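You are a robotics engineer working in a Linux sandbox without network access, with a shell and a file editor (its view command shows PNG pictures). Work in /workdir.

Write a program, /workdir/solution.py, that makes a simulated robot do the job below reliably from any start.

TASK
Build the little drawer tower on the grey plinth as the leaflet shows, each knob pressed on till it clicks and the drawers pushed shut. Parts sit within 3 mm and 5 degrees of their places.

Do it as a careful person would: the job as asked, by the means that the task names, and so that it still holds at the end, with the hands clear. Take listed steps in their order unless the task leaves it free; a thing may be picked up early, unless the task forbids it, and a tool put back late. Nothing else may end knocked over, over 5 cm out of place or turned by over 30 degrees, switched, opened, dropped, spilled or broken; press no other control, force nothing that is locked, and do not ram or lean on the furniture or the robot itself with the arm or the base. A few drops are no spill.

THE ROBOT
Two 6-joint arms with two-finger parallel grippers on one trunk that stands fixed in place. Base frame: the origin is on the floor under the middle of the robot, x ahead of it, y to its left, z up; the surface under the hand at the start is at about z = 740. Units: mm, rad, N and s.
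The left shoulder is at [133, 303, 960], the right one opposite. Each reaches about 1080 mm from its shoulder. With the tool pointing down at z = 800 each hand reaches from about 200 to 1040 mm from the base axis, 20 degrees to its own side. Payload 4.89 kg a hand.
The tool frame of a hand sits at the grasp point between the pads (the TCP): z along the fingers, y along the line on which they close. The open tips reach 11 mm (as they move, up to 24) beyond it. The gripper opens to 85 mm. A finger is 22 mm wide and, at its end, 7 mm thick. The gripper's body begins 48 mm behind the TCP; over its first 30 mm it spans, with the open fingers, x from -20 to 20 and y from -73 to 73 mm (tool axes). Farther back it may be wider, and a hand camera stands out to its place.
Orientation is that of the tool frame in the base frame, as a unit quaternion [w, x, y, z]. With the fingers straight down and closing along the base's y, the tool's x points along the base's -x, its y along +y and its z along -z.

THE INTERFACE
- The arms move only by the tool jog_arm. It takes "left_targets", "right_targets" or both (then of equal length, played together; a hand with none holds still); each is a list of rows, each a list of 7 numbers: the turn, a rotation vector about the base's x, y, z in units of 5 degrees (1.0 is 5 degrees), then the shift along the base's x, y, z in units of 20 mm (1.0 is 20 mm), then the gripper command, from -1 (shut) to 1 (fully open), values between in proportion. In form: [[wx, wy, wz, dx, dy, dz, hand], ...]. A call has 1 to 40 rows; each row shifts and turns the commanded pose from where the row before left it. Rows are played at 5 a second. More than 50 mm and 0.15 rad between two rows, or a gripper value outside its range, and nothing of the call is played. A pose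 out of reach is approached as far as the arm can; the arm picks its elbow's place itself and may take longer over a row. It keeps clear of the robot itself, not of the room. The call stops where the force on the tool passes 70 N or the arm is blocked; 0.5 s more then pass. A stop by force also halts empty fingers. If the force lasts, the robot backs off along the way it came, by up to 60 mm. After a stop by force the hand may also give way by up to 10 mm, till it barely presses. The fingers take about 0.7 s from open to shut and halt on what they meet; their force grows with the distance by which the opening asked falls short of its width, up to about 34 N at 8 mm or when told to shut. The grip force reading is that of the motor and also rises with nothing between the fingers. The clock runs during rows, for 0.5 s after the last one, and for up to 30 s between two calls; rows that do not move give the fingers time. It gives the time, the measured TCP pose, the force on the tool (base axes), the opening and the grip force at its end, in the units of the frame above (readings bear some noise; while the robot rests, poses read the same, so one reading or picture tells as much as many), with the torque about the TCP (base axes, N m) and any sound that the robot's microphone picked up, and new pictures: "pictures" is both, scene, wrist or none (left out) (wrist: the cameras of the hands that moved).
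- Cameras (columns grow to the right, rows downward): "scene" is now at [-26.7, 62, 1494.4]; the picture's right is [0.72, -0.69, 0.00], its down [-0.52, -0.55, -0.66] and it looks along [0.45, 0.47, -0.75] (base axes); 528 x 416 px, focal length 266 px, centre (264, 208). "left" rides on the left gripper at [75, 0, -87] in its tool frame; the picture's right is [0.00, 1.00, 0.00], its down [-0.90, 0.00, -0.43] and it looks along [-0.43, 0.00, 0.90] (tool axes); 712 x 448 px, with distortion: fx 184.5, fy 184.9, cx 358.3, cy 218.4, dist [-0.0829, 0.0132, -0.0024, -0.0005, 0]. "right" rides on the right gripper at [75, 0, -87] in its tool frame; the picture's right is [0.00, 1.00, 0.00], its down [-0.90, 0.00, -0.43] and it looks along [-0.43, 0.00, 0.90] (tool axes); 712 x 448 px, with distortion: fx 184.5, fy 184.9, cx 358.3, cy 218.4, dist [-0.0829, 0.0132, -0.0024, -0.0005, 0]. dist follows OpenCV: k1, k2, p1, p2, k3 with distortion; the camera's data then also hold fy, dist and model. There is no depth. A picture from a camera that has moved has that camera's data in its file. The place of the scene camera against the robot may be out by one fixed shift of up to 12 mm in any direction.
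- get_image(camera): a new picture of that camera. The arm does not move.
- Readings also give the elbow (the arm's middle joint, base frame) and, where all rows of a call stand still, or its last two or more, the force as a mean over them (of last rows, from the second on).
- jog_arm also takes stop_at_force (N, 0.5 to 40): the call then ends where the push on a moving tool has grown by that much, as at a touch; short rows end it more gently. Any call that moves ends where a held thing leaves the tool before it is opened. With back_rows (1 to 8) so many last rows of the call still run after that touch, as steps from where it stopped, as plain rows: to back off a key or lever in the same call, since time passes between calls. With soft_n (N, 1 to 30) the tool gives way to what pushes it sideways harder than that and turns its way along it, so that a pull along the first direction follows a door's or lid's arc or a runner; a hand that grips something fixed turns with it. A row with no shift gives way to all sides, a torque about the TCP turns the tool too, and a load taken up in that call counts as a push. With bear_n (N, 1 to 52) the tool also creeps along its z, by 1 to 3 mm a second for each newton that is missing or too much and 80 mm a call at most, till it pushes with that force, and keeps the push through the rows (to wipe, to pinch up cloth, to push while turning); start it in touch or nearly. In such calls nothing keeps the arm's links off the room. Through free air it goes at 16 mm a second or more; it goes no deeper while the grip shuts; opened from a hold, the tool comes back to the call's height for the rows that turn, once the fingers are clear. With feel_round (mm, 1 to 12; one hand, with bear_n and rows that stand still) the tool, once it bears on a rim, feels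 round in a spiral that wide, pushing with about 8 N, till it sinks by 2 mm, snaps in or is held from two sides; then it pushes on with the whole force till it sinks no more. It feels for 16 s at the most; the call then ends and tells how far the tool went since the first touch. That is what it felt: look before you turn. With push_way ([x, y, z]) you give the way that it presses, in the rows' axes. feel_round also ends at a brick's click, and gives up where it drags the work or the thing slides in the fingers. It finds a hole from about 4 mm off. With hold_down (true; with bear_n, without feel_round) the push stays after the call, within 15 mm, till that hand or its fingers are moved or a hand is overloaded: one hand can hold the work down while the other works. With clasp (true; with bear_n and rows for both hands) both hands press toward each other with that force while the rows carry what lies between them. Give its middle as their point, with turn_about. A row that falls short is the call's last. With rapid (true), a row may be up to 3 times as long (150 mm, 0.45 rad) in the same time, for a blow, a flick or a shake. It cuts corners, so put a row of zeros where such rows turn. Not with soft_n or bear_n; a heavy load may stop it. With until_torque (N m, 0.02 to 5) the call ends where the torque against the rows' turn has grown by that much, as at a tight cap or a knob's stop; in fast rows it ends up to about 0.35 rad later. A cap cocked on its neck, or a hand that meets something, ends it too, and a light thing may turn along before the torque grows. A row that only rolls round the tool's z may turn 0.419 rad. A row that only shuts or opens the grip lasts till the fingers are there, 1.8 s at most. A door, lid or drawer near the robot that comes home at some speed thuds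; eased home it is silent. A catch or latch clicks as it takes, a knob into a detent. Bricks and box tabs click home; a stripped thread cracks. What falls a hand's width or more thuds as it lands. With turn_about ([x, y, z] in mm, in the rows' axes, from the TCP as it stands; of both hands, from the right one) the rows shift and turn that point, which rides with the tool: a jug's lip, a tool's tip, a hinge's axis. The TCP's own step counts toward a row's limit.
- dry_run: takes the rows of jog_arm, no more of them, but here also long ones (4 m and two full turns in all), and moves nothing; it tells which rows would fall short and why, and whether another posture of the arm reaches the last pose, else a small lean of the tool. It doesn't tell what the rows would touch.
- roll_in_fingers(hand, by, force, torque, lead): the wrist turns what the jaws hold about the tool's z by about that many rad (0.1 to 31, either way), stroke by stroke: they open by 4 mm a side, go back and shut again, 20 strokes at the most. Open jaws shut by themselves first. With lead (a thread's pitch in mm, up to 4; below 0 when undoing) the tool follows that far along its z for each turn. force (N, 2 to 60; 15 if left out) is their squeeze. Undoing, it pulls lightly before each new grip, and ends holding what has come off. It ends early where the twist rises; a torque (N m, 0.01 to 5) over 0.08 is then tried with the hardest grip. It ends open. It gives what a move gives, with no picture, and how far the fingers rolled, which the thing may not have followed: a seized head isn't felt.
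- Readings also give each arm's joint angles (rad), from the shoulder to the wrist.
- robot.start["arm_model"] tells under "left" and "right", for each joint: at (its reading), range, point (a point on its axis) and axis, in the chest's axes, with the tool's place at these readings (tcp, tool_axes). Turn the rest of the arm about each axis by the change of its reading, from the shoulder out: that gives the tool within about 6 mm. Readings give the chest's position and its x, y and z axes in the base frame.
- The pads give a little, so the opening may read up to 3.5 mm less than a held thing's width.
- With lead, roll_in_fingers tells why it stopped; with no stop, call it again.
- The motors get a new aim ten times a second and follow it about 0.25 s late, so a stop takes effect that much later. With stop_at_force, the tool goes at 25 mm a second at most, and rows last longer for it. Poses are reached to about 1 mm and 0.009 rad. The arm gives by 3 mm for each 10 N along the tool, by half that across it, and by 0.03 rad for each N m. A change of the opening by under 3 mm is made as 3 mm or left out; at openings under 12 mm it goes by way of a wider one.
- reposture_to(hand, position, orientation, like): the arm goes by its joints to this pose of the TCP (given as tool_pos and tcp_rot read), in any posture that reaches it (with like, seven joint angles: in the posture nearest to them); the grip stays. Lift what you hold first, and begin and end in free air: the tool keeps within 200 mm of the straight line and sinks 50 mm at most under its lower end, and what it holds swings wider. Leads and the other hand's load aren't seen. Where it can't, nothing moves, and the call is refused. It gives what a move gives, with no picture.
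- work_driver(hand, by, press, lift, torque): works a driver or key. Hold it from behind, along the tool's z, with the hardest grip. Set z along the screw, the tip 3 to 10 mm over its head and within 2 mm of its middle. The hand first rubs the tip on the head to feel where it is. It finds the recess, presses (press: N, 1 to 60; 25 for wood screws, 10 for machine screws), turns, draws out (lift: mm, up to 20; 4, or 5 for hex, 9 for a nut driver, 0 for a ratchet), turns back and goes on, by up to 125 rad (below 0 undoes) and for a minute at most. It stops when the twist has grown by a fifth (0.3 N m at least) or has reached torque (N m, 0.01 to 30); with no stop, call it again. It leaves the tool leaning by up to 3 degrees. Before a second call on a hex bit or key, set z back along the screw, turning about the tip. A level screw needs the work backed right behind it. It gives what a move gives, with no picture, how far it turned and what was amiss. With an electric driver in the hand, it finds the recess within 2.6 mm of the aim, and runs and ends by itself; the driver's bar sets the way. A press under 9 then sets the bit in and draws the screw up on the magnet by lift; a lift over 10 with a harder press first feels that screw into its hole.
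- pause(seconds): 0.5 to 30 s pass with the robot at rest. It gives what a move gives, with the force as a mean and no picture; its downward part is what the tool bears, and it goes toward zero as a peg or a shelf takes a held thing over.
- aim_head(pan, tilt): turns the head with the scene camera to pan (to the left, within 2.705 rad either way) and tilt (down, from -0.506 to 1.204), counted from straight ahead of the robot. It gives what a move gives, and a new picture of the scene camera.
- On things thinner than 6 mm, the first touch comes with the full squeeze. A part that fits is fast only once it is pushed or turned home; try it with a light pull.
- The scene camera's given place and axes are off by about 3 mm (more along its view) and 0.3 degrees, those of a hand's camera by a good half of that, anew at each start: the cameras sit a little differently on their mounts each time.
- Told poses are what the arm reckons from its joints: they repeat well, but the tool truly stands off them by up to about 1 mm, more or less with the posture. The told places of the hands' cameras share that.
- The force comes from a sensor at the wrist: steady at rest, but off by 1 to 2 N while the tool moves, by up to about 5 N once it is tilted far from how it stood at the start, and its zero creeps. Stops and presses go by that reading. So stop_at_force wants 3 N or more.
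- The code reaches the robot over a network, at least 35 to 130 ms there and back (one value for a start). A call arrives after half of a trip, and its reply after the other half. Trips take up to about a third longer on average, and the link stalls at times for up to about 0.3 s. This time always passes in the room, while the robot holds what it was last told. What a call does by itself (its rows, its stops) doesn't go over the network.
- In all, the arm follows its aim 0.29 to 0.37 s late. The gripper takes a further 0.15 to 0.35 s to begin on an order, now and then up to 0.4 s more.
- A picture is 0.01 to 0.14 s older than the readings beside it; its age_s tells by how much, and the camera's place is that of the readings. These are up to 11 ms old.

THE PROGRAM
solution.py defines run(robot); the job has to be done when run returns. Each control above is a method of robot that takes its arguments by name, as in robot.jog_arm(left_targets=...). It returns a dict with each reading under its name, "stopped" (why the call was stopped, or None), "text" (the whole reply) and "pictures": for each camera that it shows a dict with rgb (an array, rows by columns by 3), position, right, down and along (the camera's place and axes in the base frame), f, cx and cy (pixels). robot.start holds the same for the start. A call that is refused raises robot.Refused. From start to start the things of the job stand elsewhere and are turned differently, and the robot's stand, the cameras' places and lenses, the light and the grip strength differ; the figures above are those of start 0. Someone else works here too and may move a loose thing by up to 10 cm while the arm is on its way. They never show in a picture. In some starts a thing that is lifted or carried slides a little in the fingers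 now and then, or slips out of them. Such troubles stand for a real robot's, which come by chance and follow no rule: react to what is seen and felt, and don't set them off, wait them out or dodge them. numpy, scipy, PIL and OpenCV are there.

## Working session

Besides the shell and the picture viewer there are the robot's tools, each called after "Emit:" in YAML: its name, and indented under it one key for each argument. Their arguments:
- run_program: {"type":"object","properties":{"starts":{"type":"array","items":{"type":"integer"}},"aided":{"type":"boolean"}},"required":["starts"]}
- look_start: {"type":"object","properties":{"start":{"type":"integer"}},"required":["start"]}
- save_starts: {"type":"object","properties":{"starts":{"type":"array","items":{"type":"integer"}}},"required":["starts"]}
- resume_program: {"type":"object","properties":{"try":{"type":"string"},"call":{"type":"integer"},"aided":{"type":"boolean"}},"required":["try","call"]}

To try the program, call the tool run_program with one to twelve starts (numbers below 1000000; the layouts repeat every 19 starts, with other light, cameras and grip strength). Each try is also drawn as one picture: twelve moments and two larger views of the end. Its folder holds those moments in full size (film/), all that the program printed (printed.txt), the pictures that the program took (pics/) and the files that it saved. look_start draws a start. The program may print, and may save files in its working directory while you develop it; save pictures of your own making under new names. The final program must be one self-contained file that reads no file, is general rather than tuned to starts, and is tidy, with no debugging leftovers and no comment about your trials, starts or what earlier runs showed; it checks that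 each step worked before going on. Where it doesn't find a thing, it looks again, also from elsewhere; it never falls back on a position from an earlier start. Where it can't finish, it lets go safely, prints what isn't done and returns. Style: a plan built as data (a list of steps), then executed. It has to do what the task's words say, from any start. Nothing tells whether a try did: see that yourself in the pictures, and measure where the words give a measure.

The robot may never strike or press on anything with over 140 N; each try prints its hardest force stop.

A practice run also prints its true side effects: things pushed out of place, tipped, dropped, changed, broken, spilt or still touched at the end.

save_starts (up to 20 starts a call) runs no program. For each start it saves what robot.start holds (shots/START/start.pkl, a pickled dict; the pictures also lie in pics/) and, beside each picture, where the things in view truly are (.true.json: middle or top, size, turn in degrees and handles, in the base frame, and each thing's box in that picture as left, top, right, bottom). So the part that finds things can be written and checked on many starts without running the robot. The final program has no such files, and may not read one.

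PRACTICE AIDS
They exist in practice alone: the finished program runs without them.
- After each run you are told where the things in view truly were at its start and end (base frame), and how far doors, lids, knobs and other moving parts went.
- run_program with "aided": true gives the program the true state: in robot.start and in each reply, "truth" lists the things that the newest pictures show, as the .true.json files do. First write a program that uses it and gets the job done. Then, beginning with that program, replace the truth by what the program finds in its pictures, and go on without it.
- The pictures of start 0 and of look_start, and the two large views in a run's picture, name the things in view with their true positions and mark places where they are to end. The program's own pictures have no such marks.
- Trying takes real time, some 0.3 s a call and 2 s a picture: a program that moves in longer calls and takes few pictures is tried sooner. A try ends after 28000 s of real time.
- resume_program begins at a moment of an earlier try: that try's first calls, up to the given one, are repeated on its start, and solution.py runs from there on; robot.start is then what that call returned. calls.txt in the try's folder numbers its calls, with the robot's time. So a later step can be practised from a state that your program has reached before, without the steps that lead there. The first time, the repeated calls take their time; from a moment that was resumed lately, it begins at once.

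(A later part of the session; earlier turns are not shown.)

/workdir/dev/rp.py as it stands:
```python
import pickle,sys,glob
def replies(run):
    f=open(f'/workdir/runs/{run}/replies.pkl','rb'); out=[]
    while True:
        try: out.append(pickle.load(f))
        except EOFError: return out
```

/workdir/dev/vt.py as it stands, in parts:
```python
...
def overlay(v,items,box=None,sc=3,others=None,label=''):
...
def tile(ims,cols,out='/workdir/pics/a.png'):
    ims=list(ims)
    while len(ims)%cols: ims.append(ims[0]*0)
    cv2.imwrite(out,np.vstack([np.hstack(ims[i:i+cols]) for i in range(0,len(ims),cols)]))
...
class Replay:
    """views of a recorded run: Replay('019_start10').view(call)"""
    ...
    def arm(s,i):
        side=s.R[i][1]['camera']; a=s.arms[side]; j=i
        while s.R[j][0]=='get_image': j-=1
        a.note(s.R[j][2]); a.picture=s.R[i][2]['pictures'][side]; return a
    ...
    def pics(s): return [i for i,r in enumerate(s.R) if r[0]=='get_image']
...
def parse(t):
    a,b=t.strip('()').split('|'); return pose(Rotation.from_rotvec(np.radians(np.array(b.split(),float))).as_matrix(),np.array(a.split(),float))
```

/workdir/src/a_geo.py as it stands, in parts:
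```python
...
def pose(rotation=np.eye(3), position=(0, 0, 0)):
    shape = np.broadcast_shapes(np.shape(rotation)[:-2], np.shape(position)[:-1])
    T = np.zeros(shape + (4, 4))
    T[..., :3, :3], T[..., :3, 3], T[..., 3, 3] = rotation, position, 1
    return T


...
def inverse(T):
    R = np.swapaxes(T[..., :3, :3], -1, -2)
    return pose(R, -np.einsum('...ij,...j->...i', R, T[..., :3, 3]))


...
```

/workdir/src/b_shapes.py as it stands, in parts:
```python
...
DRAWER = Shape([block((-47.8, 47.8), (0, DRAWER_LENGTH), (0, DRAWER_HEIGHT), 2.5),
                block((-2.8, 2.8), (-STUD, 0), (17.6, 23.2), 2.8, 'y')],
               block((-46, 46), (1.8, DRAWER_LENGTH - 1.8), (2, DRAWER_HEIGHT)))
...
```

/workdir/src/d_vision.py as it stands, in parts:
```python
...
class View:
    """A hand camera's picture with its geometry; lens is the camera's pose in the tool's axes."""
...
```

```bash
cd /workdir && sed -n 200,520p src/i_build.py
```

```text
                and np.all(np.less(apart(found.pose, world.built[name]), allowed)))

    def vantage(self, arm, home, step):
        """A picture from that pose around the home pose from which the place of the step shows best."""
        world, obstacles = self.world, self.obstacles(arm)
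        if step.action == 'stack':
            points = carry(world.tower @ seat(FRAME, step.level), grid((-56, -25, 25, 56), (-52, 0, 52), (4,)))
        else:
            points = carry(world.tower @ seat(DRAWER, step.level), grid((-52, -26, 0, 26, 52), (-5,), (-2, 20, 42)))
        choices = grid(range(-110, 111, 55), range(-110, 111, 55), (0, 45, 90), (0, 20, -20))
        offsets, yaws = choices[:, :3] @ world.tower[:3, :3].T, choices[:, 3]
        goals = shift(home[:3, 3] + offsets) @ turn(Z, yaws) @ pose(home[:3, :3])
        costs = strain(arm.side, goals[:, None], arm.width, obstacles) / 10 + self.whim(len(goals)) / 4
        costs += np.linalg.norm(offsets, axis=1) / 700 + np.abs(yaws) / 250
        if arm.part:
            costs[obstacles.gaps(carry(goals @ inverse(arm.grip), skin(shape_of(arm.part)))).min(1) < 10] = np.inf
        things = world.things()
        for k in np.flatnonzero(np.isfinite(costs)):
            view = arm.view(goals[k])
            nearness = np.minimum(150 / np.linalg.norm(points - view.eye, axis=1), 1.1)
            costs[k] -= np.mean(view.in_sight(points, things) * nearness)
        if costs.min() == np.inf:
            raise Setback('there is no place to look from')
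        log('   vantage', round(costs.min(), 2), choices[costs.argmin()], '#', call_no())  #DBG
        self.travel(arm, goals[costs.argmin()])
        return arm.look()


# ---------------------------------------------------------------- doing the job

TRIES = 14
NUDGES = 1.3 * np.array([(0, 0), (0, 1), (0, -1), (0, 0), (1, 0), (-1, 0), (0, 0), (0, 2), (0, -2)])    # aims, in turn


class Builder(Scout):
    """Carries the steps out."""

    def __init__(self, robot):
        super().__init__(robot)
        self.plan, self.site = [], None               # the steps; the pose that the tower is to have
        self.holder = None                            # the arm that holds the tower down
        self.misses = 0                               # how often the present part has failed to go in

    def persist(self, action, *arguments):
        """Does something, and again after each setback. Returns whether it came to an end."""
        self.misses = 0
        for self.tries in range(TRIES):
            try:
                action(*arguments)
                return True
            except Setback as setback:
                log('SETBACK', call_no(), setback)  #DBG
                print(f'Setback: {setback}.')
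        return False

    def carry_out(self, step):
        """Does a step if those that it builds on are done. Returns whether it is done; the hands are then empty."""
        log('STEP', *step, '#', call_no())  #DBG
        done = step.needs in self.world.built and self.persist(self.attempt, step)
        self.persist(self.let_go)
        return done

    def attempt(self, step):
        world, name, before = self.world, step.part, self.world.tower
        self.stop_holding()
        if name in self.doubts and name in world.built:
            world.loose[name] = world.tower @ world.built.pop(name)
        for doubt in (name, 'tower', 'hand'):
            if doubt in self.doubts:
                self.look_over(self.doubts[doubt])
        if name in self.doubts:
            raise Setback(f'the {name} is not to be seen')
        if len(world.built) == 1 and (self.site is None or apart(before, world.tower)[0] > 10):
            self.site = choose_site(world, self.plan)
            log('site', show(inverse(world.tower) @ self.site), DBG)  #DBG
        if not (name in world.loose and world.adopt(step)):
            getattr(self, step.action.replace(' ', '_'))(step)

    # ---- taking and leaving parts

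    def carrier(self):
        return next((arm for arm in self.arms.values() if arm.part), None)

    def take(self, name, way):
        arm, world = self.use(way.side), self.world
        log('  take', name, way.side, round(way.cost, 2), 'grip', show(way.grip), '#', call_no())  #DBG
        self.travel(arm, way.origin @ way.grip @ BACK[0], way.grips.opening)
        before = self.doubts[name] = world.loose[name]
        self.sharpen(name, arm.look())
        goal = world.loose[name] @ inverse(before) @ way.origin @ way.grip
        arm.straight(goal @ BACK[0], goal @ BACK[1])
        if arm.feel(goal, 4.0, 5.0) < 3:
            arm.grasp(name, way, goal)
        if not arm.part:
            arm.straight(arm.target @ BACK[0])
            raise Setback(f'the fingers did not get hold of the {name}')
        del world.loose[name], self.doubts[name]
        arm.straight(LIFT @ arm.target)
        arm.look()
        return arm

    def set_down(self, arm, goal):
        name = arm.part
        self.travel(arm, shift(40 * Z) @ goal @ arm.grip)
        arm.look()
        arm.straight(shift(30 * Z) @ goal @ arm.grip)
        arm.feel(shift(-5 * Z) @ goal @ arm.grip, 3.5, 3.0)
        self.world.loose[name] = self.world.settled(name, arm.held)
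        arm.release()

    def let_go(self):
        """Takes the hand off the tower, and sets down what is held: in a free place, or else right below."""
        self.stop_holding()
        arm = self.carrier()
        if arm:
            way = self.world.stopover(arm.part, arm.pose[:3, 3], choice=arm.hold())
            if way and self.tries < TRIES / 2:
                self.set_down(self.use(arm.side), way.goal)
            else:
                arm.feel(shift((DESK_HEIGHT - arm.target[2, 3]) * Z) @ arm.target, 3.5)
                self.world.loose[arm.part] = arm.held
                arm.release()

    def withdraw(self):
        for side in (self.busy, OTHER[self.busy]):
            self.park(side)

    def fetch(self, step):
        """Has a hand hold the step's part so that it can be built in. Returns the arm and the place in the tower."""
        world, name = self.world, step.part
        for _ in range(4):
            arm, (goals, stroke) = self.carrier(), world.homing(step, self.site)
            choice = arm and self.use(arm.side).hold()
            ways = world.ways(name, goals, stroke, choice)
            ways = world.with_hold(ways) if step.action == 'press on' else ways
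            if ways and (not arm or arm.sure):
                way = ways[(self.tries - self.misses) // 3 % len(ways)]
                return arm or self.take(name, way), inverse(world.tower) @ way.goal
            onward = [(side, world.placings(name, side, GRIPS[shape_of(name)], goals, stroke)[0]) for side in SIDES]
            way = world.stopover(name, world.tower[:3, 3], onward, choice)
            log('  stopover', way and (way.side, round(way.cost, 1), show(way.goal)))  #DBG
            if way is None:
                break
            self.set_down(arm or self.take(name, way), way.goal)
        self.doubts['tower'] = world.tower
        raise Setback(f'there is no way to bring the {name} to the tower')

    # ---- working at the tower

    @contextlib.contextmanager
    def closing_in(self, arm):
        """Begins with a look at the part in the hand. After a setback the hand backs off to where it began."""
        start, view = arm.target, arm.look()
        if not arm.sure:
            raise Setback(f'the {arm.part} does not lie right in the fingers')
        try:
            yield view
        except Setback:
            arm.straight(start if arm.part else arm.target @ BACK[0], step=10.0)
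            raise

    def miss(self, arm, patience):
        """The setback of a part that has failed to go in. Now and then it has the tower looked over, or a new grip."""
        self.misses += 1
        arm.sure &= self.misses % patience > 0
        if self.misses % 3 == 0:
            self.doubts['tower'] = self.world.tower
        return Setback(f'the {arm.part} did not go into its place')

    def finish(self, arm, step, offset=np.eye(4)):
        """Lets go of a part in the tower and makes sure that it stays there."""
        world, name = self.world, step.part
        world.build(name, step.level)
        world.built[name] = offset @ world.built[name]
        self.doubts[name] = world.tower @ world.built[name]
        arm.release()
        view = arm.look()
        self.stop_holding()
        if not (self.in_place(name, view) or self.in_place(name, self.vantage(arm, arm.target, step))):
            raise Setback(f'the {name} is not in its place')
        del self.doubts[name]

    def hold_down(self, holder, cost, tool):
        if cost == np.inf:
            raise Setback('there is no way to hold the tower down')
        spot = self.world.tower @ seat(TOP, 3)
        self.travel(holder, spot @ shift(30 * Z) @ tool, 0.0)
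        self.holder = holder
        if holder.feel(spot @ shift(-5 * Z) @ tool, 5.0) > 12:
            raise Setback('the hand stopped short of the top')
        holder.rest(5, bear_n=35, hold_down=True, push_way=[0, 0, -1])
        log('   hold', show(inverse(spot @ tool) @ holder.pose), holder.force)  #DBG

    def stop_holding(self):
        holder, self.holder = self.holder, None
        if holder:
            holder.straight(shift(45 * Z) @ holder.target, step=8.0)

    # ---- the steps

    def stack(self, step):
        """Sets a frame or the top on the pegs below it. With the first frame, the plinth is slid to the site."""
        world = self.world
        arm, place = self.fetch(step)
        self.measure_tower(self.vantage(arm, shift(35 * Z) @ world.tower @ place @ arm.grip, step))
        goal = world.tower @ place @ shift([*NUDGES[self.misses % len(NUDGES)], 0])
        self.travel(arm, shift(26 * Z) @ goal @ arm.grip)
        with self.closing_in(arm):
            for height in (15, 10):
                arm.straight(shift(height * Z) @ goal @ arm.grip)
            log('   hover', show(inverse(goal) @ arm.held))  #DBG
            arm.feel(shift(-4 * Z) @ goal @ arm.grip, 5.0, 2.0)
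            log('   seated', show(inverse(goal) @ arm.held), arm.force)  #DBG
            if abs(arm.held[2, 3] - goal[2, 3]) > 2.8:
                raise self.miss(arm, 6)
            if step.level == 0:
                world.tower = world.tower @ place @ inverse(seat(FRAME, 0))
                site = aim(Z, self.site[:3, 0], (*self.site[:2, 3], world.tower[2, 3]))
                if sum(apart(world.tower, site)) > 6 and world.free_lane(site):
                    self.doubts['tower'] = site
                    arm.go(between(world.tower, site, 6, 2)[1:] @ inverse(world.tower) @ arm.target)
                    world.tower = self.doubts.pop('tower')
        self.finish(arm, step)

    def slide_in(self, step):
        """Slides a drawer into its bay as far as the fingers allow. The tower gives way easily, so it is watched."""
        world = self.world
        arm, place = self.fetch(step)
        self.measure_tower(self.vantage(arm, world.tower @ place @ STROKES[DRAWER][0] @ arm.grip, step))
        across, up = NUDGES[self.misses % len(NUDGES)]
        start = world.tower @ place @ shift((across, 0, up)) @ STROKES[DRAWER][0]
        self.travel(arm, start @ arm.grip)
        with self.closing_in(arm) as view:
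            log('   before', self.world.copy() and Scout.measure_tower(type('S', (), dict(world=world.copy(), tries=99, doubts={}))(), view))  #DBG
            for way in (8, 14):
                arm.straight(start @ shift(way * Y) @ arm.grip)
            log('   ready', show(inverse(start) @ arm.held))  #DBG
            if arm.feel(shift(16 * start[:3, 1]) @ arm.target, 3.0, 2.0) > 5 or self.measure_tower(arm.look()) > 5:
                raise self.miss(arm, 6)
            out = (inverse(arm.held) @ world.tower @ place)[1, 3]
            left = arm.feel(shift((out - PROUD) * start[:3, 1]) @ arm.target, 5.0)
            log('   in', round(left, 1), show(inverse(world.tower @ place) @ arm.held), arm.force)  #DBG
            if left > 12:
                raise self.miss(arm, 6)
        self.finish(arm, step, shift(-(PROUD + left) * Y))

    def push_shut(self, step):
        """Pushes a drawer with the fingertips on both sides of its stud, unless it is known to be shut, and looks."""
        world, name = self.world, step.part
        offers = [(*world.push(side, step), side) for side in SIDES]
        cost, tool, side = min(offers, key=lambda offer: offer[0] + (offer[2] != self.busy))
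        if cost == np.inf:
            raise Setback(f'there is no way to push the {name}')
        arm, face = self.use(side), world.tower @ seat(KNOB, step.level)
        if world.built[name][1, 3] < SHUT:
            self.travel(arm, face @ shift(world.standing_out(name) * Z) @ tool, STRADDLE)
            left = arm.feel(face @ shift(-1.0 * Z) @ tool, 5.0)
            log('   pushed', round(left, 1), arm.force)  #DBG
            world.built[name][1, 3] = SHUT - max(left - 2, 0)
            arm.straight(face @ shift((45 + left) * Z) @ tool)
        view = self.vantage(arm, face @ shift(45 * Z) @ tool, step)
        self.measure_tower(view, [name])
        found = self.measure_part(name, view, (0.7, 4, 0.05), 0.3)
        if found.support < 0.42 - 0.015 * self.tries or SHUT - found.pose[1, 3] > 2.8 + 0.2 * self.tries:
            world.built[name][1, 3] = min(found.pose[1, 3], SHUT - 1)
            raise Setback(f'the {name} is not shut')
        world.build(name, step.level)

    def press_on(self, step):
        """Presses a knob onto a drawer's stud till it clicks, while the other hand holds the tower down."""
        world, drawer = self.world, step.needs
        arm, place = self.fetch(step)
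        self.measure_tower(self.vantage(arm, world.tower @ place @ shift(40 * Z) @ arm.grip, step))
        self.travel(arm, world.tower @ place @ shift(40 * Z) @ arm.grip)
        self.hold_down(self.arms[OTHER[arm.side]], *world.hold(arm.side, world.tower @ place @ arm.grip))
        arm.straight(world.tower @ place @ shift(28 * Z) @ arm.grip)
        with self.closing_in(arm) as view:
            self.measure_tower(view, (), 1.0)
            found = self.measure_part(drawer, view, (0.7, 0.5, 0.5), 0.3)
            goal = world.tower @ found.pose @ inverse(world.built[drawer]) @ place
            for distance in (16, 11):
                arm.straight(goal @ shift(distance * Z) @ arm.grip)
            log('   ready', show(inverse(goal) @ arm.held))  #DBG
            arm.clicked = False
            arm.feel(goal @ shift(-9 * Z) @ arm.grip, 18.0, 1.5)
            log('   pressed', show(inverse(goal) @ arm.held), arm.force, arm.clicked)  #DBG
            if not arm.clicked:
                arm.rest(5, bear_n=22, feel_round=4, push_way=(-goal[:3, 2]).tolist())
                log('   felt round', show(inverse(goal) @ arm.held), arm.force, arm.clicked)  #DBG
            if not arm.clicked:
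                pressed = arm.target
                arm.straight(shift(20 * goal[:3, 2]) @ pressed, step=5.0)
                if SHUT - self.measure_part(drawer, arm.look(), (0.7, 12, 0.5), 0.3).pose[1, 3] < 8:
                    raise self.miss(arm, 2)
                arm.feel(shift(-14 * goal[:3, 2]) @ pressed, 28.0, 1.5)     # the drawer came along: the knob is half on
        self.finish(arm, step)


def run(robot):
    builder = Builder(robot)
    if not builder.persist(builder.survey):
        print('Not done: nothing is built, as not all the things were found.')
        return
    for name, T in builder.world.loose.items(): log('  ', name, true_error(name, T))  #DBG
    builder.plan = make_plan(builder.world)
    undone = [step for step in builder.plan if not builder.carry_out(step)]
    builder.persist(builder.withdraw)
    for step in dict.fromkeys(undone):
        print(f'Not done: {step.action} the {step.part}.')
```

```bash
cd /workdir && ls runs | tail -30; cat dev/vt.py; cat dev/dbg.py; cat dev/tr.py; cat dev/t15.py; cat dev/ed.py; sed -n 298,308p src/g_plan.py | head -0; grep -n "def obstacles" -A8 src/g_plan.py
```

```text
013_start15
013_start16
013_start17
013_start18
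013_start7
013_start8
014_start10
015_start10
016_start10
017_start10
018_start10
019_start10
019_start17
020_start0
020_start1
020_start12
020_start13
020_start17
020_start2
020_start3
020_start7
021_start13
022_start21
022_start22
022_start24
022_start26
022_start27
022_start28
022_start30
022_start35
import sys,pickle,json,glob,os,time
sys.path.insert(0,'/workdir/dev')
for f in sorted(glob.glob('/workdir/src/*.py')): exec(compile(open(f).read(),f,'exec'))
def log(*a): pass
def show(T): return '(' + ' '.join(f'{v:.1f}' for v in T[:3, 3]) + '|' + ' '.join(f'{v:.1f}' for v in np.degrees(Rotation.from_matrix(T[:3, :3]).as_rotvec())) + ')'
def call_no(): return 0
def true_error(*a): return ''
def truth_pose(t):
    n=t['name']; c=np.array(t['centre'],float); R=turn(Z,t.get('yaw',0))
    if 'plinth' in n: return 'plinth',PLINTH,shift([*c[:2],t['foot_top_z'][0]])@R
    if n=='tower frame': return 'frame',FRAME,shift([*c[:2],t['foot_top_z'][0]])@R
    if n=='tower top': return 'top',TOP,shift([*c[:2],t['foot_top_z'][0]])@R
    if 'little' in n: return n.split()[1],DRAWER,shift([*c[:2],t['foot_top_z'][0]])@R@turn(X,-90)@shift([0,-112,-20.5])
    if 'knob' in n: return 'knob',KNOB,shift([*c[:2],t['foot_top_z'][0]])@R
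    return None
def q2T(p,q): return pose(Rotation.from_quat([q[1],q[2],q[3],q[0]]).as_matrix(),p)
def load(d,n,slip=np.eye(4)):
    r=pickle.load(open(f'/workdir/{d}/{n}.pkl','rb')); T=pose(r['R'],r['p']); v=View(r['pic'],T,slip@inverse(T)@camera_pose(r['pic']),r['width']); v.rec=r; return v
def start_view(s,side,slip=np.eye(4)):
    d=pickle.load(open(f'/workdir/shots/{s}/start.pkl','rb'))
    T=q2T(d[side+'_tool_pos'],d[side+'_tcp_rot']); return View(d['pictures'][side],T,slip@inverse(T)@camera_pose(d['pictures'][side]),d[side+'_gripper_width'])
def overlay(v,items,box=None,sc=3,others=None,label=''):
    if box is None:
        px=np.vstack([v.project(carry(T,s.corners)) for s,T in items]); c=np.clip((px.min(0)+px.max(0))/2,[110,80],[600,368]).astype(int); box=(c[0]-110,c[1]-80,c[0]+110,c[1]+80)
    im=cv2.resize(v.rgb[box[1]:box[3],box[0]:box[2],::-1].clip(0,255).astype(np.uint8),None,fx=sc,fy=sc,interpolation=cv2.INTER_CUBIC)
    for k,(s,T) in enumerate(items):
        p,a,sh,_=v.edges(s,T,[o for j,o in enumerate(items) if j!=k] if others is None else others)
        for u in (v.project(p[sh])-box[:2]+0.5)*sc-0.5: cv2.circle(im,(int(u[0]*16),int(u[1]*16)),12,[(0,0,255),(0,255,0),(255,0,0),(0,255,255)][k%4],-1,cv2.LINE_AA,4)
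    cv2.putText(im,str(label),(5,22),0,.7,(0,0,255),2)
    return im
def tile(ims,cols,out='/workdir/pics/a.png'):
    ims=list(ims)
    while len(ims)%cols: ims.append(ims[0]*0)
    cv2.imwrite(out,np.vstack([np.hstack(ims[i:i+cols]) for i in range(0,len(ims),cols)]))
np.set_printoptions(precision=2,suppress=True,linewidth=170)
def tune(score,d,steps,passes=3):
    d=dict(d); best=score(d)
    for p in range(passes):
        for k in steps:
            h=steps[k]/(1+p*0.5)
            for _ in range(4):
                a,b=score({**d,k:d[k]-h}),score({**d,k:d[k]+h})
                if max(a,b)<=best:
                    x=d[k]+0.5*h*(a-b)/min(a-2*best+b,-1e-9); s=score({**d,k:x})
                    if s>best: d[k],best=x,s
                    break
                d[k],best=(d[k]-h,a) if a>b else (d[k]+h,b)
        print({k:round(float(v),2) for k,v in d.items()},round(best,4),flush=True)
    return d
_slips={}
def slips(s):
    if s not in _slips:
        out={}
        for side in('left','right'):
            v=start_view(s,side); f=fit(v.pads,v.tool,[v],2.5,0.1,axes=v.tool[:3,:3]); out[side]=inverse(f.pose)@v.tool
        _slips[s]=out
    return _slips[s]
def dview(s,n):
    p=f'/workdir/data/{s}/{n}.pkl'
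    if not os.path.exists(p): return None
    side=pickle.load(open(p,'rb'))['side']; return load(f'data/{s}',n,slips(s)[side])
def dthings(s): return [x for x in map(truth_pose,pickle.load(open(f'/workdir/data/{s}/things.pkl','rb'))) if x]
def resting(shape,R):
    c=carry(R,shape.corners); return shift([-c[:,0].mean(),-c[:,1].mean(),-c[:,2].min()])@R
def all_truth(s): return pickle.load(open(f'/workdir/data/{s}/things.pkl','rb'))
def truth_things(ts):
    out={};n={'frame':0,'knob':0}
    for t in ts:
        x=truth_pose(t); name=t['name']
        if x:
            k=x[0]
            if k in n: n[k]+=1; k=f'{k} {n[k]}'
            if x[1] is DRAWER: k+=' drawer'
            out[k]=x[2]
        elif name in('frame tray','drawer tray','leaflet'): out[name]=shift([*t['centre'][:2],740])@turn(Z,t['yaw'])
    return out
def err(name,T,truth):
    s=kind_of(name); best=None
    for n,P in truth.items():
        if kind_of(n) is s:
            for a in np.arange(0,360,s.period or 2):
                d=np.linalg.norm(centre_of(s.shape,T)-centre_of(s.shape,P)); an=apart(T,P@turn(Z,a))[1]
                if best is None or d+an*.01<best[0]+best[1]*.01: best=(d,an)
    return best or (999,999)
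def true_world(s):
    w=World(); w.loose=truth_things(all_truth(s)); w.fence(); w.tower=w.loose.pop('plinth'); w.built['plinth']=np.eye(4); return w
from rp import replies
class Replay:
    """views of a recorded run: Replay('019_start10').view(call)"""
    def __init__(s,run):
        s.R=replies(run); st=s.R[0][2]
        class Rb: start=st
        s.arms={k:Arm(Rb,k,{}) for k in SIDES}
    def arm(s,i):
        side=s.R[i][1]['camera']; a=s.arms[side]; j=i
        while s.R[j][0]=='get_image': j-=1
        a.note(s.R[j][2]); a.picture=s.R[i][2]['pictures'][side]; return a
    def view(s,i): a=s.arm(i); return a.view(a.pose)
    def pics(s): return [i for i,r in enumerate(s.R) if r[0]=='get_image']
    def truth(s,i): return s.R[i][2].get('truth')
def parse(t):
    a,b=t.strip('()').split('|'); return pose(Rotation.from_rotvec(np.radians(np.array(b.split(),float))).as_matrix(),np.array(a.split(),float))


# ---- development only
import pickle as _pickle, time as _time
_TRUTH, _CALLS = {}, []
_LOG = open('log.txt', 'w')
def log(*a): print(*a, file=_LOG, flush=True)
def call_no(): return _CALLS[0].n
def show(T):
    return '(' + ' '.join(f'{v:.1f}' for v in T[:3, 3]) + '|' + ' '.join(f'{v:.1f}' for v in np.degrees(Rotation.from_matrix(T[:3, :3]).as_rotvec())) + ')'
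def true_error(name, T):
    key = {'plinth': 'grey plinth', 'top': 'tower top'}.get(name, 'tower frame' if name.startswith('frame ') and 'tray' not in name else 'drawer knob' if 'knob' in name else name)
    ts = [t for t in _TRUTH.get('now', []) if t['name'].endswith(key)]
    if not ts: return ''
    c = centre_of(kind_of(name).shape, T)
    t = min(ts, key=lambda t: np.linalg.norm(c - t['centre']))
    return f"[true off {np.round(c - t['centre'], 1)} yaw {(bearing(T[:3, 0]) - t.get('yaw', 0) + 180) % 360 - 180:.1f}]"
class _Recorder:
    def __init__(self, robot):
        self.robot, self.start, self.Refused, self.n = robot, robot.start, robot.Refused, 0
        self.file = open('replies.pkl', 'wb'); self.keep('start', {}, robot.start)
    def keep(self, name, kw, reply):
        _pickle.dump((name, kw, dict(reply)), self.file); self.file.flush()
        if reply.get('truth'):
            new = reply['truth']; names = {t['name'] for t in new}
            _TRUTH['now'] = new + [t for t in _TRUTH.get('now', []) if t['name'] not in names or 'knob' in t['name'] or 'frame' in t['name']][:60]
    def __getattr__(self, name):
        def call(**kw):
            reply = getattr(self.robot, name)(**kw); self.n += 1; self.keep(name, kw, reply)
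            extra = [l for l in reply['text'].split('\n') if not l.startswith(('clock', 'left_', 'right_', 'chest', 'head pan', 'left joints', 'right joints', 'left picture', 'right picture', 'stopped in'))] if name != 'get_image' else []
            if extra or reply.get('stopped'): log(f'      #{self.n}', (reply.get('stopped') or '').replace('the force on the tool changed by as much as was asked; the commanded pose now lies on the row', 'force')[:150 if 'as was asked' not in (reply.get('stopped') or '') else 40], '|', ' / '.join(extra)[:250])
            return reply
        return call
_run = run
def run(robot):
    t = _time.process_time(); r = _Recorder(robot); _CALLS.append(r)
    try: _run(r)
    finally: log('calls', r.n, 'cpu', round(_time.process_time() - t))
"""tr.py RUN word from to: true places by call"""
import sys; sys.path.insert(0,'/workdir/dev')
from rp import replies
R=replies(sys.argv[1]); last={}
for i in range(int(sys.argv[3]),int(sys.argv[4])):
    n,kw,r=R[i]
    for t in r.get('truth') or []:
        if any(w in t['name'] for w in sys.argv[2].split(',')):
            v=(tuple(t['centre']),t.get('yaw'))
            if last.get(t['name'])!=v: print(i,n,t['name'],*v)
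            last[t['name']]=v
exec(open('/workdir/dev/vt.py').read())
def path(R,i,side):
    j=i-1
    while R[j][0]=='get_image': j-=1
    T=q2T(R[j][2][side+'_tool_pos'],R[j][2][side+'_tcp_rot']); out=[T]
    for r in R[i][1][side+'_targets']:
        T=pose(Rotation.from_rotvec(np.radians(5*np.array(r[:3]))).as_matrix()@T[:3,:3],T[:3,3]+20*np.array(r[3:6])); out.append(T)
    return np.array(out)
if __name__=='__main__':
  for run,i,grip in (('022_start24',134,'(46.9 23.1 48.7|-105.4 105.4 36.3)'),('022_start35',115,'(46.9 20.9 47.7|-100.8 100.8 41.8)')):
    R=replies(run); P=path(R,i,'left'); g=parse(grip)
    tt=truth_things(R[i-1][2]['truth']); pink=tt['pink drawer']
    ob=Obstacles(moved(walls_of(DRAWER),pink))
    F=np.concatenate([between(a,b,10,2) for a,b in zip(P,P[1:]) if apart(a,b)[0]>0.01])
    print(run,len(P),R[i][2]['left_contact_force'],R[i][2]['text'][-200:])
    for T in F[::2]:
        q=joints_for('left',T[None]); f,r=room('left',q,2.8,ob)
        load=ob.gaps(carry(T@inverse(g),skin(DRAWER))).min()
        print(T[:3,3].round(),'fingers',f.min().round(),'rest',r.min().round(),r.argmin(),'load',load.round(), q.round(2))
def sub(f,a,b,n=1):
    f='/workdir/'+f; s=open(f).read(); assert a in s,(f,a); open(f,'w').write(s.replace(a,b) if n==0 else s.replace(a,b,n))
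def between_(f,a,b,new):
    f='/workdir/'+f; s=open(f).read(); i=s.index(a); j=s.index(b,i) if b else len(s); open(f,'w').write(s[:i]+new+s[j:])
143:    def obstacles(self, side, without=(), other=None, more=()):
144-        """What one arm must keep clear of; other: the other arm as solids, if it is not parked."""
145-        other = other or arm_solids(OTHER[side], self.parked[OTHER[side]], FULL_OPENING)
146-        return Obstacles([*self.solids(without), *other, *more])
147-
148-    def middle(self, names):
149-        return np.mean([centre_of(shape_of(name), self.loose[name]) for name in names], 0)
150-
151-    def footprint(self, names):
```

```bash
cd /workdir && grep -v "in hand" runs/022_start30/log.txt | cut -c1-230 | head -150
```

```text
   found purple drawer 0.66 [615. -32. 805.] [ 0.01 -1.    0.02]
   found pink drawer 0.63 [ 662. -102.  806.] [ 0.   -1.    0.01]
   found teal drawer 0.54 [ 693. -191.  805.] [ 0.02 -1.    0.01]
   found drawer tray 0.63 [ 629. -127.  746.] [0.01 0.   1.  ]
   found frame tray 0.57 [994. 231. 747.] [0. 0. 1.]
   found plinth 0.67 [838.  -8. 749.] [ 0.01 -0.01  1.  ]
   found leaflet 0.81 [1033. -340.  872.] [-0. -0.  1.]
   found purple drawer 0.62 [615. -32. 805.] [-0. -1. -0.]
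   found pink drawer 0.61 [ 662. -102.  805.] [ 0. -1.  0.]
   found teal drawer 0.59 [ 692. -191.  805.] [ 0.   -1.    0.01]
   found knob 1 0.51 [ 536. -103.  752.] [ 0.01 -0.    1.  ]
   found purple drawer 0.67 [615. -32. 805.] [-0.01 -1.   -0.  ]
   found teal drawer 0.66 [ 692. -191.  805.] [-0. -1. -0.]
   found pink drawer 0.63 [ 662. -102.  805.] [ 0.01 -1.    0.  ]
   found knob 1 0.51 [ 536. -103.  753.] [ 0.   -0.01  1.  ]
   found knob 2 0.48 [ 604. -167.  752.] [-0.01 -0.    1.  ]
   found knob 3 0.48 [ 615. -218.  752.] [-0.    0.01  1.  ]
   found plinth 0.73 [839.  -8. 747.] [-0.    0.02  1.  ]
   found frame 1 0.76 [886. 229. 771.] [ 0.01 -0.    1.  ]
   found frame 2 0.72 [993. 122. 771.] [ 0. -0.  1.]
   found frame 3 0.71 [994. 337. 771.] [ 0. -0.  1.]
   found top 0.67 [1101.  229.  758.] [ 0. -0.  1.]
   purple drawer [true off [-0.2  1.3  1.9] yaw 0.0]
   pink drawer [true off [0.2 1.  2.1] yaw -0.1]
   teal drawer [true off [0.1 0.8 2.4] yaw 0.6]
   drawer tray [true off [-0.2 -2.   0.8] yaw -179.9]
   frame tray [true off [-0.3  0.5  1.8] yaw -179.8]
   leaflet 
   knob 1 [true off [0.3 1.  0.8] yaw -34.0]
   knob 2 [true off [ 1.4  1.  -0.1] yaw -72.0]
   knob 3 [true off [ 0.8  1.5 -0.1] yaw -34.1]
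   frame 1 [true off [ 0.2 -0.7  1.3] yaw -0.1]
   frame 2 [true off [-0.6 -0.2  1.3] yaw -0.0]
   frame 3 [true off [-0.2 -0.3  1.3] yaw -0.2]
   top [true off [-0.2 -1.   1.2] yaw 179.8]
STEP stack frame 1 0 plinth # 43
site (0.0 0.0 0.0|-0.0 -0.0 72.0) {'sites': np.int64(912), 'least': np.float64(6.801643122181748), 'parts': [('frame 1', 0.0), ('pink drawer', 0.8), ('purple drawer', 0.8), ('teal drawer', 0.2), ('frame 3', 0.0), ('teal drawer', 0
  take frame 1 left 0.06 grip (50.2 0.4 45.9|127.3 -127.3 0.0) # 43
   sharpen frame 1 0.80 98 change (-0.2 -0.7 0.0|-0.1 0.6 0.2) [true off [-0.3 -0.3  1.3] yaw 0.1]
   width 2.9 at (-0.1 0.0 -0.1|-0.1 -0.1 -0.1)
   vantage -0.39 [-55.  55.   0.   0.] # 52
   tower 0.75 0.75 36 change (-1.0 0.7 0.3|-0.0 -0.0 -0.2)  [true off [ 0.1  0.2 -0.2] yaw -0.3]
   hover (-0.5 0.8 10.7|0.1 0.1 -0.4)
      #59 stopped in row 8 (left hand): force's li | 
   seated (-0.3 0.3 0.2|0.1 0.1 -0.1) [1.  0.5 0. ]
   tower 0.71 0.71 116 change (-0.5 -1.1 0.8|-0.1 0.0 -0.6)  [true off [-0.4  0.6  0.7] yaw 0.3]
   check frame 1 0.74 104 (0.0 -0.1 0.1|-0.7 -0.0 0.2) [0.1  0.08 0.22]
   colour 0.97
STEP stack frame 2 1 frame 1 # 63
  take frame 2 left 0.2 grip (50.2 -11.8 48.2|-110.4 110.4 29.6) # 63
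   sharpen frame 2 0.72 106 change (-0.0 0.4 -0.2|0.1 0.1 -0.0) [true off [-0.3 -0.4  1.2] yaw -0.1]
   width 2.9 at (-0.2 -0.3 0.0|-0.0 -0.0 -0.0)
   vantage -0.5 [-55.  55.   0.   0.] # 71
   tower 0.62 0.62 69 change (-0.1 0.7 -0.1|0.1 -0.1 0.0)  [true off [0.  0.  0.6] yaw 0.3]
   hover (0.4 0.7 9.7|0.3 -0.3 -0.4)
      #78 stopped in row 7 (left hand): force's li | 
   seated (0.2 0.4 -0.5|0.1 -0.1 -0.3) [-0.9  0.4  1.1]
   tower 0.79 0.77 50 change (-0.1 0.0 0.8|-0.0 0.1 -0.2)  [true off [0.2 0.1 1.4] yaw 0.1]
   check frame 2 0.78 103 (-0.3 0.3 -1.0|-0.5 0.3 0.1) [0.15 0.11 0.16]
   colour 0.99
STEP stack frame 3 2 frame 2 # 81
  take frame 3 left 0.07 grip (50.2 -5.9 47.9|-119.3 119.3 15.7) # 81
   sharpen frame 3 0.77 103 change (-0.1 -0.2 -0.0|0.2 0.2 0.4) [true off [-0.4 -0.1  1.3] yaw 0.2]
   width 2.9 at (-0.2 -0.5 0.1|0.0 0.2 0.2)
   vantage -0.44 [-55.  55.   0.   0.] # 89
   tower 0.67 0.67 75 change (-0.0 -0.0 -0.8|-0.1 -0.1 0.1)  [true off [0.2 0.1 0.6] yaw 0.2]
   hover (-0.1 0.5 10.0|0.3 -0.1 0.0)
      #96 stopped in row 8 (left hand): force's li | 
   seated (0.2 0.4 -0.6|0.1 0.0 0.0) [-0.2  0.7  1.1]
   tower 0.72 0.74 77 change (0.1 -0.3 -0.4|0.1 0.0 -0.0)  [true off [-0.1  0.3  0.2] yaw 0.1]
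   check frame 3 0.72 103 (-0.5 0.2 0.4|-0.2 0.3 0.1) [0.13 0.09 0.21]
   colour 0.97
STEP stack top 3 frame 3 # 99
  take top left 0.67 grip (-62.5 42.1 41.5|110.4 110.4 -29.6) # 99
   sharpen top 0.73 86 change (0.2 -0.2 -0.2|-0.0 -0.3 -0.2) [true off [ 0.  -1.1  1. ] yaw 179.6]
   width 2.9 at (0.3 -0.1 0.1|0.0 -0.4 -0.2)
   vantage -0.47 [-55.  55.   0.   0.] # 107
   tower 0.65 0.66 171 change (-0.5 0.4 0.4|-0.2 0.0 0.2)  [true off [0.5 0.2 0.5] yaw 0.3]
   hover (-0.2 -0.1 10.3|0.0 0.0 -0.2)
      #114 stopped in row 8 (left hand): force's li | 
   seated (0.2 -0.5 -1.2|-0.2 -0.1 0.2) [-1.1  0.7  1.6]
   tower 0.75 0.75 120 change (-0.5 -0.2 -0.3|0.1 0.1 0.4)  [true off [0.8 0.7 0.3] yaw 0.7]
   check top 0.58 85 (0.6 -0.7 1.2|-0.7 -0.6 0.7) [0.32 0.23 0.27]
   colour 0.99
STEP slide in teal drawer 1 top # 117
  take teal drawer left 2.64 grip (-46.9 20.9 47.7|-100.8 -100.8 -41.8) # 117
   sharpen teal drawer 0.65 57 change (-0.6 1.1 -0.3|0.2 -0.7 -0.1) [true off [-0.3  0.3  1.4] yaw 1.2]
   width 2.9 at (0.5 0.3 0.4|0.1 0.2 0.1)
SETBACK 125 the fingers did not get hold of the teal drawer
   still there? pink drawer 0.71 (0.6 0.6 1.0|-0.1 -0.1 0.1)
   still there? purple drawer 0.63 (0.3 0.1 0.5|0.2 0.2 0.2)
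   still there? knob 1 0.51 (-0.8 0.1 -1.9|-0.3 -0.3 0.0)
   still there? knob 2 0.59 (-0.7 -1.8 0.2|0.4 0.2 -0.0)
   still there? knob 3 0.63 (-1.1 -1.8 -0.6|0.3 -0.6 -0.0)
   found teal drawer 0.66 [ 692. -192.  805.] [ 0.02 -1.   -0.  ]
  refound teal drawer (706.0 -207.1 857.0|-86.2 -31.1 32.5) [true off [ 0.  -0.1  1.5] yaw -0.4]
  take teal drawer left 2.66 grip (-46.9 20.9 47.7|-100.8 -100.8 -41.8) # 131
   sharpen teal drawer 0.62 59 change (-1.4 0.8 -0.5|-0.1 0.7 -0.8) [true off [ 0.  -0.8  0.8] yaw -1.0]
   width 2.9 at (0.2 0.4 0.3|-0.2 -0.3 -0.3)
SETBACK 139 the fingers did not get hold of the teal drawer
   still there? pink drawer 0.63 (-0.2 -0.6 -0.2|-0.5 -0.1 -0.4)
   still there? purple drawer 0.63 (0.8 0.0 0.2|0.4 -0.5 0.3)
   still there? knob 1 0.51 (0.1 -1.6 1.1|0.0 -0.0 0.0)
   still there? knob 2 0.39 (-0.6 0.6 -0.7|-0.1 -0.2 -0.0)
   still there? knob 3 0.4 (1.0 0.5 1.0|-0.1 -0.0 0.0)
   found teal drawer 0.66 [ 692. -192.  805.] [ 0.01 -1.   -0.  ]
   found teal drawer 0.68 [ 692. -192.  805.] [ 0. -1. -0.]
   found knob 2 0.6 [ 615. -219.  752.] [ 0.07 -0.01  1.  ]
   found knob 3 0.51 [ 604. -168.  752.] [ 0.04 -0.03  1.  ]
  refound teal drawer (705.4 -207.7 857.8|-86.1 -31.5 31.3) [true off [0.4 0.8 2.3] yaw 0.1]
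  refound knob 2 (615.4 -219.2 744.1|-0.5 -3.9 0.2) [true off [0.9 0.9 0.1] yaw -33.7]
  refound knob 3 (604.6 -168.1 744.2|-1.6 -2.1 0.2) [true off [1.3 0.1 0.2] yaw -71.8]
  take teal drawer left 2.69 grip (-46.9 20.9 47.7|-100.8 -100.8 -41.8) # 154
   sharpen teal drawer 0.65 53 change (0.0 1.4 -0.5|0.2 -1.2 0.1) [true off [0.2 0.3 1. ] yaw 1.3]
   width 2.9 at (-0.2 0.3 -0.4|-0.1 -0.2 0.1)
SETBACK 163 the fingers did not get hold of the teal drawer
   still there? pink drawer 0.7 (-0.2 0.5 0.2|0.6 0.2 0.2)
   still there? purple drawer 0.66 (0.2 0.1 -0.0|-0.3 0.3 0.1)
   still there? knob 1 0.55 (-0.5 0.9 -2.2|-0.6 -0.6 0.0)
   still there? knob 2 0.64 (-0.4 -1.3 -0.8|0.0 0.4 0.1)
   still there? knob 3 0.58 (-1.3 -0.8 -1.3|0.3 -0.5 0.0)
   found teal drawer 0.67 [ 692. -192.  805.] [ 0.01 -1.    0.  ]
  refound teal drawer (706.0 -206.5 857.1|-86.2 -31.5 32.6) [true off [0.1 0.4 1.6] yaw -0.1]
  take teal drawer left 4.31 grip (-46.9 20.9 47.7|-100.8 100.8 41.8) # 169
   sharpen teal drawer 0.73 63 change (0.6 1.6 -1.6|0.2 0.2 -0.6) [true off [2. 0. 0.] yaw -0.2]
   width 2.9 at (0.7 0.5 0.2|0.0 0.0 -0.2)
   vantage -0.34 [110.   0.  90.   0.] # 177
   tower 0.76 0.76 157 change (-0.1 0.8 0.4|0.1 -0.0 -0.2)  [true off [1.3 0.1 0.7] yaw 0.5]
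   tower 0.62 0.62 27 change (0.2 -0.6 -0.2|-0.0 -0.1 -0.1)  [true off [0.9 0.5 0.5] yaw 0.4]
   before -0.562631966140259
   ready (-0.2 14.4 0.0|0.2 0.1 0.2)
   tower 0.62 0.63 42 change (0.6 0.6 0.0|-0.0 -0.1 -0.4)  [true off [ 1.1 -0.8  0.7] yaw 0.1]
   in 0.5 (0.3 -50.7 1.7|-0.0 0.2 0.4) [-1.   0.2 -0.8]
   tower 0.80 0.80 115 change (0.4 -0.2 -0.2|0.1 0.0 -0.4)  [true off [ 0.7 -0.8  0.4] yaw -0.3]
   check teal drawer 0.66 47 (-0.1 -0.1 0.2|0.3 -0.3 0.1) [0.19 0.46 0.28]
   colour 0.99
STEP push shut teal drawer 1 teal drawer # 189
   pushed 0.6 [-4.7  4.  -0.1]
   vantage -0.69 [55. 55. 45.  0.] # 192
   tower 0.72 0.72 180 change (0.4 1.5 -0.1|-0.1 -0.0 0.1)  [true off [-0.8 -0.4  0.3] yaw -0.2]
   check teal drawer 0.71 34 (0.3 -2.6 0.6|-0.6 0.0 0.1) [0.38 0.23 0.05]
STEP slide in pink drawer 0 top # 194
  take pink drawer right 1.13 grip (46.9 23.1 48.7|-105.4 105.4 36.3) # 196
   sharpen pink drawer 0.60 69 change (-0.1 1.0 -1.8|0.3 -0.1 0.4) [true off [0.  1.4 0.8] yaw -0.1]
   width 2.9 at (0.3 0.1 -0.5|-0.1 0.1 0.1)
   vantage -0.41 [-110.   55.   45.   20.] # 205
   tower 0.68 0.68 163 change (-1.1 -0.9 -0.5|0.1 0.0 0.2)  [true off [-0.4  0.9 -0.2] yaw -0.0]
   tower 0.44 0.45 15 change (-0.1 0.7 0.2|-0.0 -0.0 -0.5)  [true off [0.1 0.4 0.1] yaw -0.5]
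   before 0.6534457352453273
   ready (-0.2 14.3 0.3|0.1 -0.1 -0.2)
```

```bash
cd /workdir && grep -n "in hand" runs/022_start30/log.txt | sed -n 14,26p | cut -c1-200; grep -n "SETBACK\|STEP" runs/022_start30/log.txt | cut -c1-150 | tail -32; cat > dev/t16.py <<'E'
exec(open('/workdir/dev/vt.py').read())
r=Replay('022_start30')
g=parse('(-46.9 20.9 47.7|-100.8 -100.8 -41.8)')
ims=[]
for i in [i for i in r.pics() if 120<i<125 or 135<i<139 or 159<i<163]:
    a=r.arm(i); v=View(a.picture,a.pose,a.lens,a.width); print(i,a.width)
    if a.width<5: ims+= [overlay(v,[(DRAWER,a.pose@inverse(g))],box=(200,60,520,380),sc=2,label=i)]
tile(ims,3)
E
python dev/t16.py
```

```text
90:   in hand top 0.65 [0.65, 0.65] 72 off (-0.0 0.1 -0.3|0.1 0.0 0.0) w 2.9
92:   in hand top 0.64 [0.64, 0.64] 72 off (0.0 -0.1 -0.8|-0.1 0.0 0.0) w 2.9
94:   in hand top 0.67 [0.67, 0.67] 72 off (-0.0 -0.2 -1.0|-0.0 0.1 0.0) w 2.9
105:   in hand teal drawer 0.30 [0.33, 0.34] 65 off (-0.0 -0.3 -0.0|0.0 0.0 0.1) w 2.9
117:   in hand teal drawer 0.34 [0.36, 0.35] 65 off (-0.0 -0.0 -0.4|0.0 0.0 0.0) w 2.9
134:   in hand teal drawer 0.32 [0.33, 0.32] 65 off (-0.0 0.5 -0.1|0.0 0.0 0.1) w 2.9
146:   in hand teal drawer 0.75 [0.75, 0.75] 54 off (0.0 -0.6 0.4|0.1 0.0 -0.0) w 2.9
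147:   in hand teal drawer 0.75 [0.75, 0.75] 54 off (0.0 -0.5 0.3|-0.1 0.0 -0.0) w 2.9
149:   in hand teal drawer 0.63 [0.63, 0.63] 54 off (0.0 -0.6 0.3|-0.0 -0.0 -0.0) w 2.9
151:   in hand teal drawer 0.73 [0.74, 0.73] 54 off (-0.0 -0.7 0.4|-0.1 0.0 -0.0) w 2.9
155:   in hand teal drawer 0.77 [0.74, 0.75] 54 off (-0.1 -0.9 0.4|-0.1 0.1 -0.0) w 2.9
170:   in hand pink drawer 0.67 [0.66, 0.66] 53 off (-0.1 0.0 0.1|-0.0 0.0 -0.1) w 2.9
171:   in hand pink drawer 0.64 [0.65, 0.65] 53 off (-0.2 -0.3 0.3|-0.1 0.0 -0.1) w 2.9
36:STEP stack frame 1 0 plinth # 43
53:STEP stack frame 2 1 frame 1 # 63
69:STEP stack frame 3 2 frame 2 # 81
85:STEP stack top 3 frame 3 # 99
101:STEP slide in teal drawer 1 top # 117
106:SETBACK 125 the fingers did not get hold of the teal drawer
118:SETBACK 139 the fingers did not get hold of the teal drawer
135:SETBACK 163 the fingers did not get hold of the teal drawer
161:STEP push shut teal drawer 1 teal drawer # 189
166:STEP slide in pink drawer 0 top # 194
185:STEP push shut pink drawer 0 pink drawer # 217
191:STEP slide in purple drawer 2 top # 222
202:SETBACK 236 the tower is not where it was
211:SETBACK 244 the purple drawer did not go into its place
221:SETBACK 252 the purple drawer did not go into its place
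235:STEP push shut purple drawer 2 purple drawer # 264
240:STEP press on knob 1 0 pink drawer # 269
244:SETBACK 278 the fingers did not get hold of the knob 1
268:STEP press on knob 2 1 teal drawer # 310
288:STEP press on knob 3 2 purple drawer # 337
308:STEP push shut teal drawer 1 teal drawer # 364
312:SETBACK 368 the teal drawer is not shut
318:STEP push shut pink drawer 0 pink drawer # 373
322:STEP push shut purple drawer 2 purple drawer # 375
123 2.9
137 2.9
161 2.9
```

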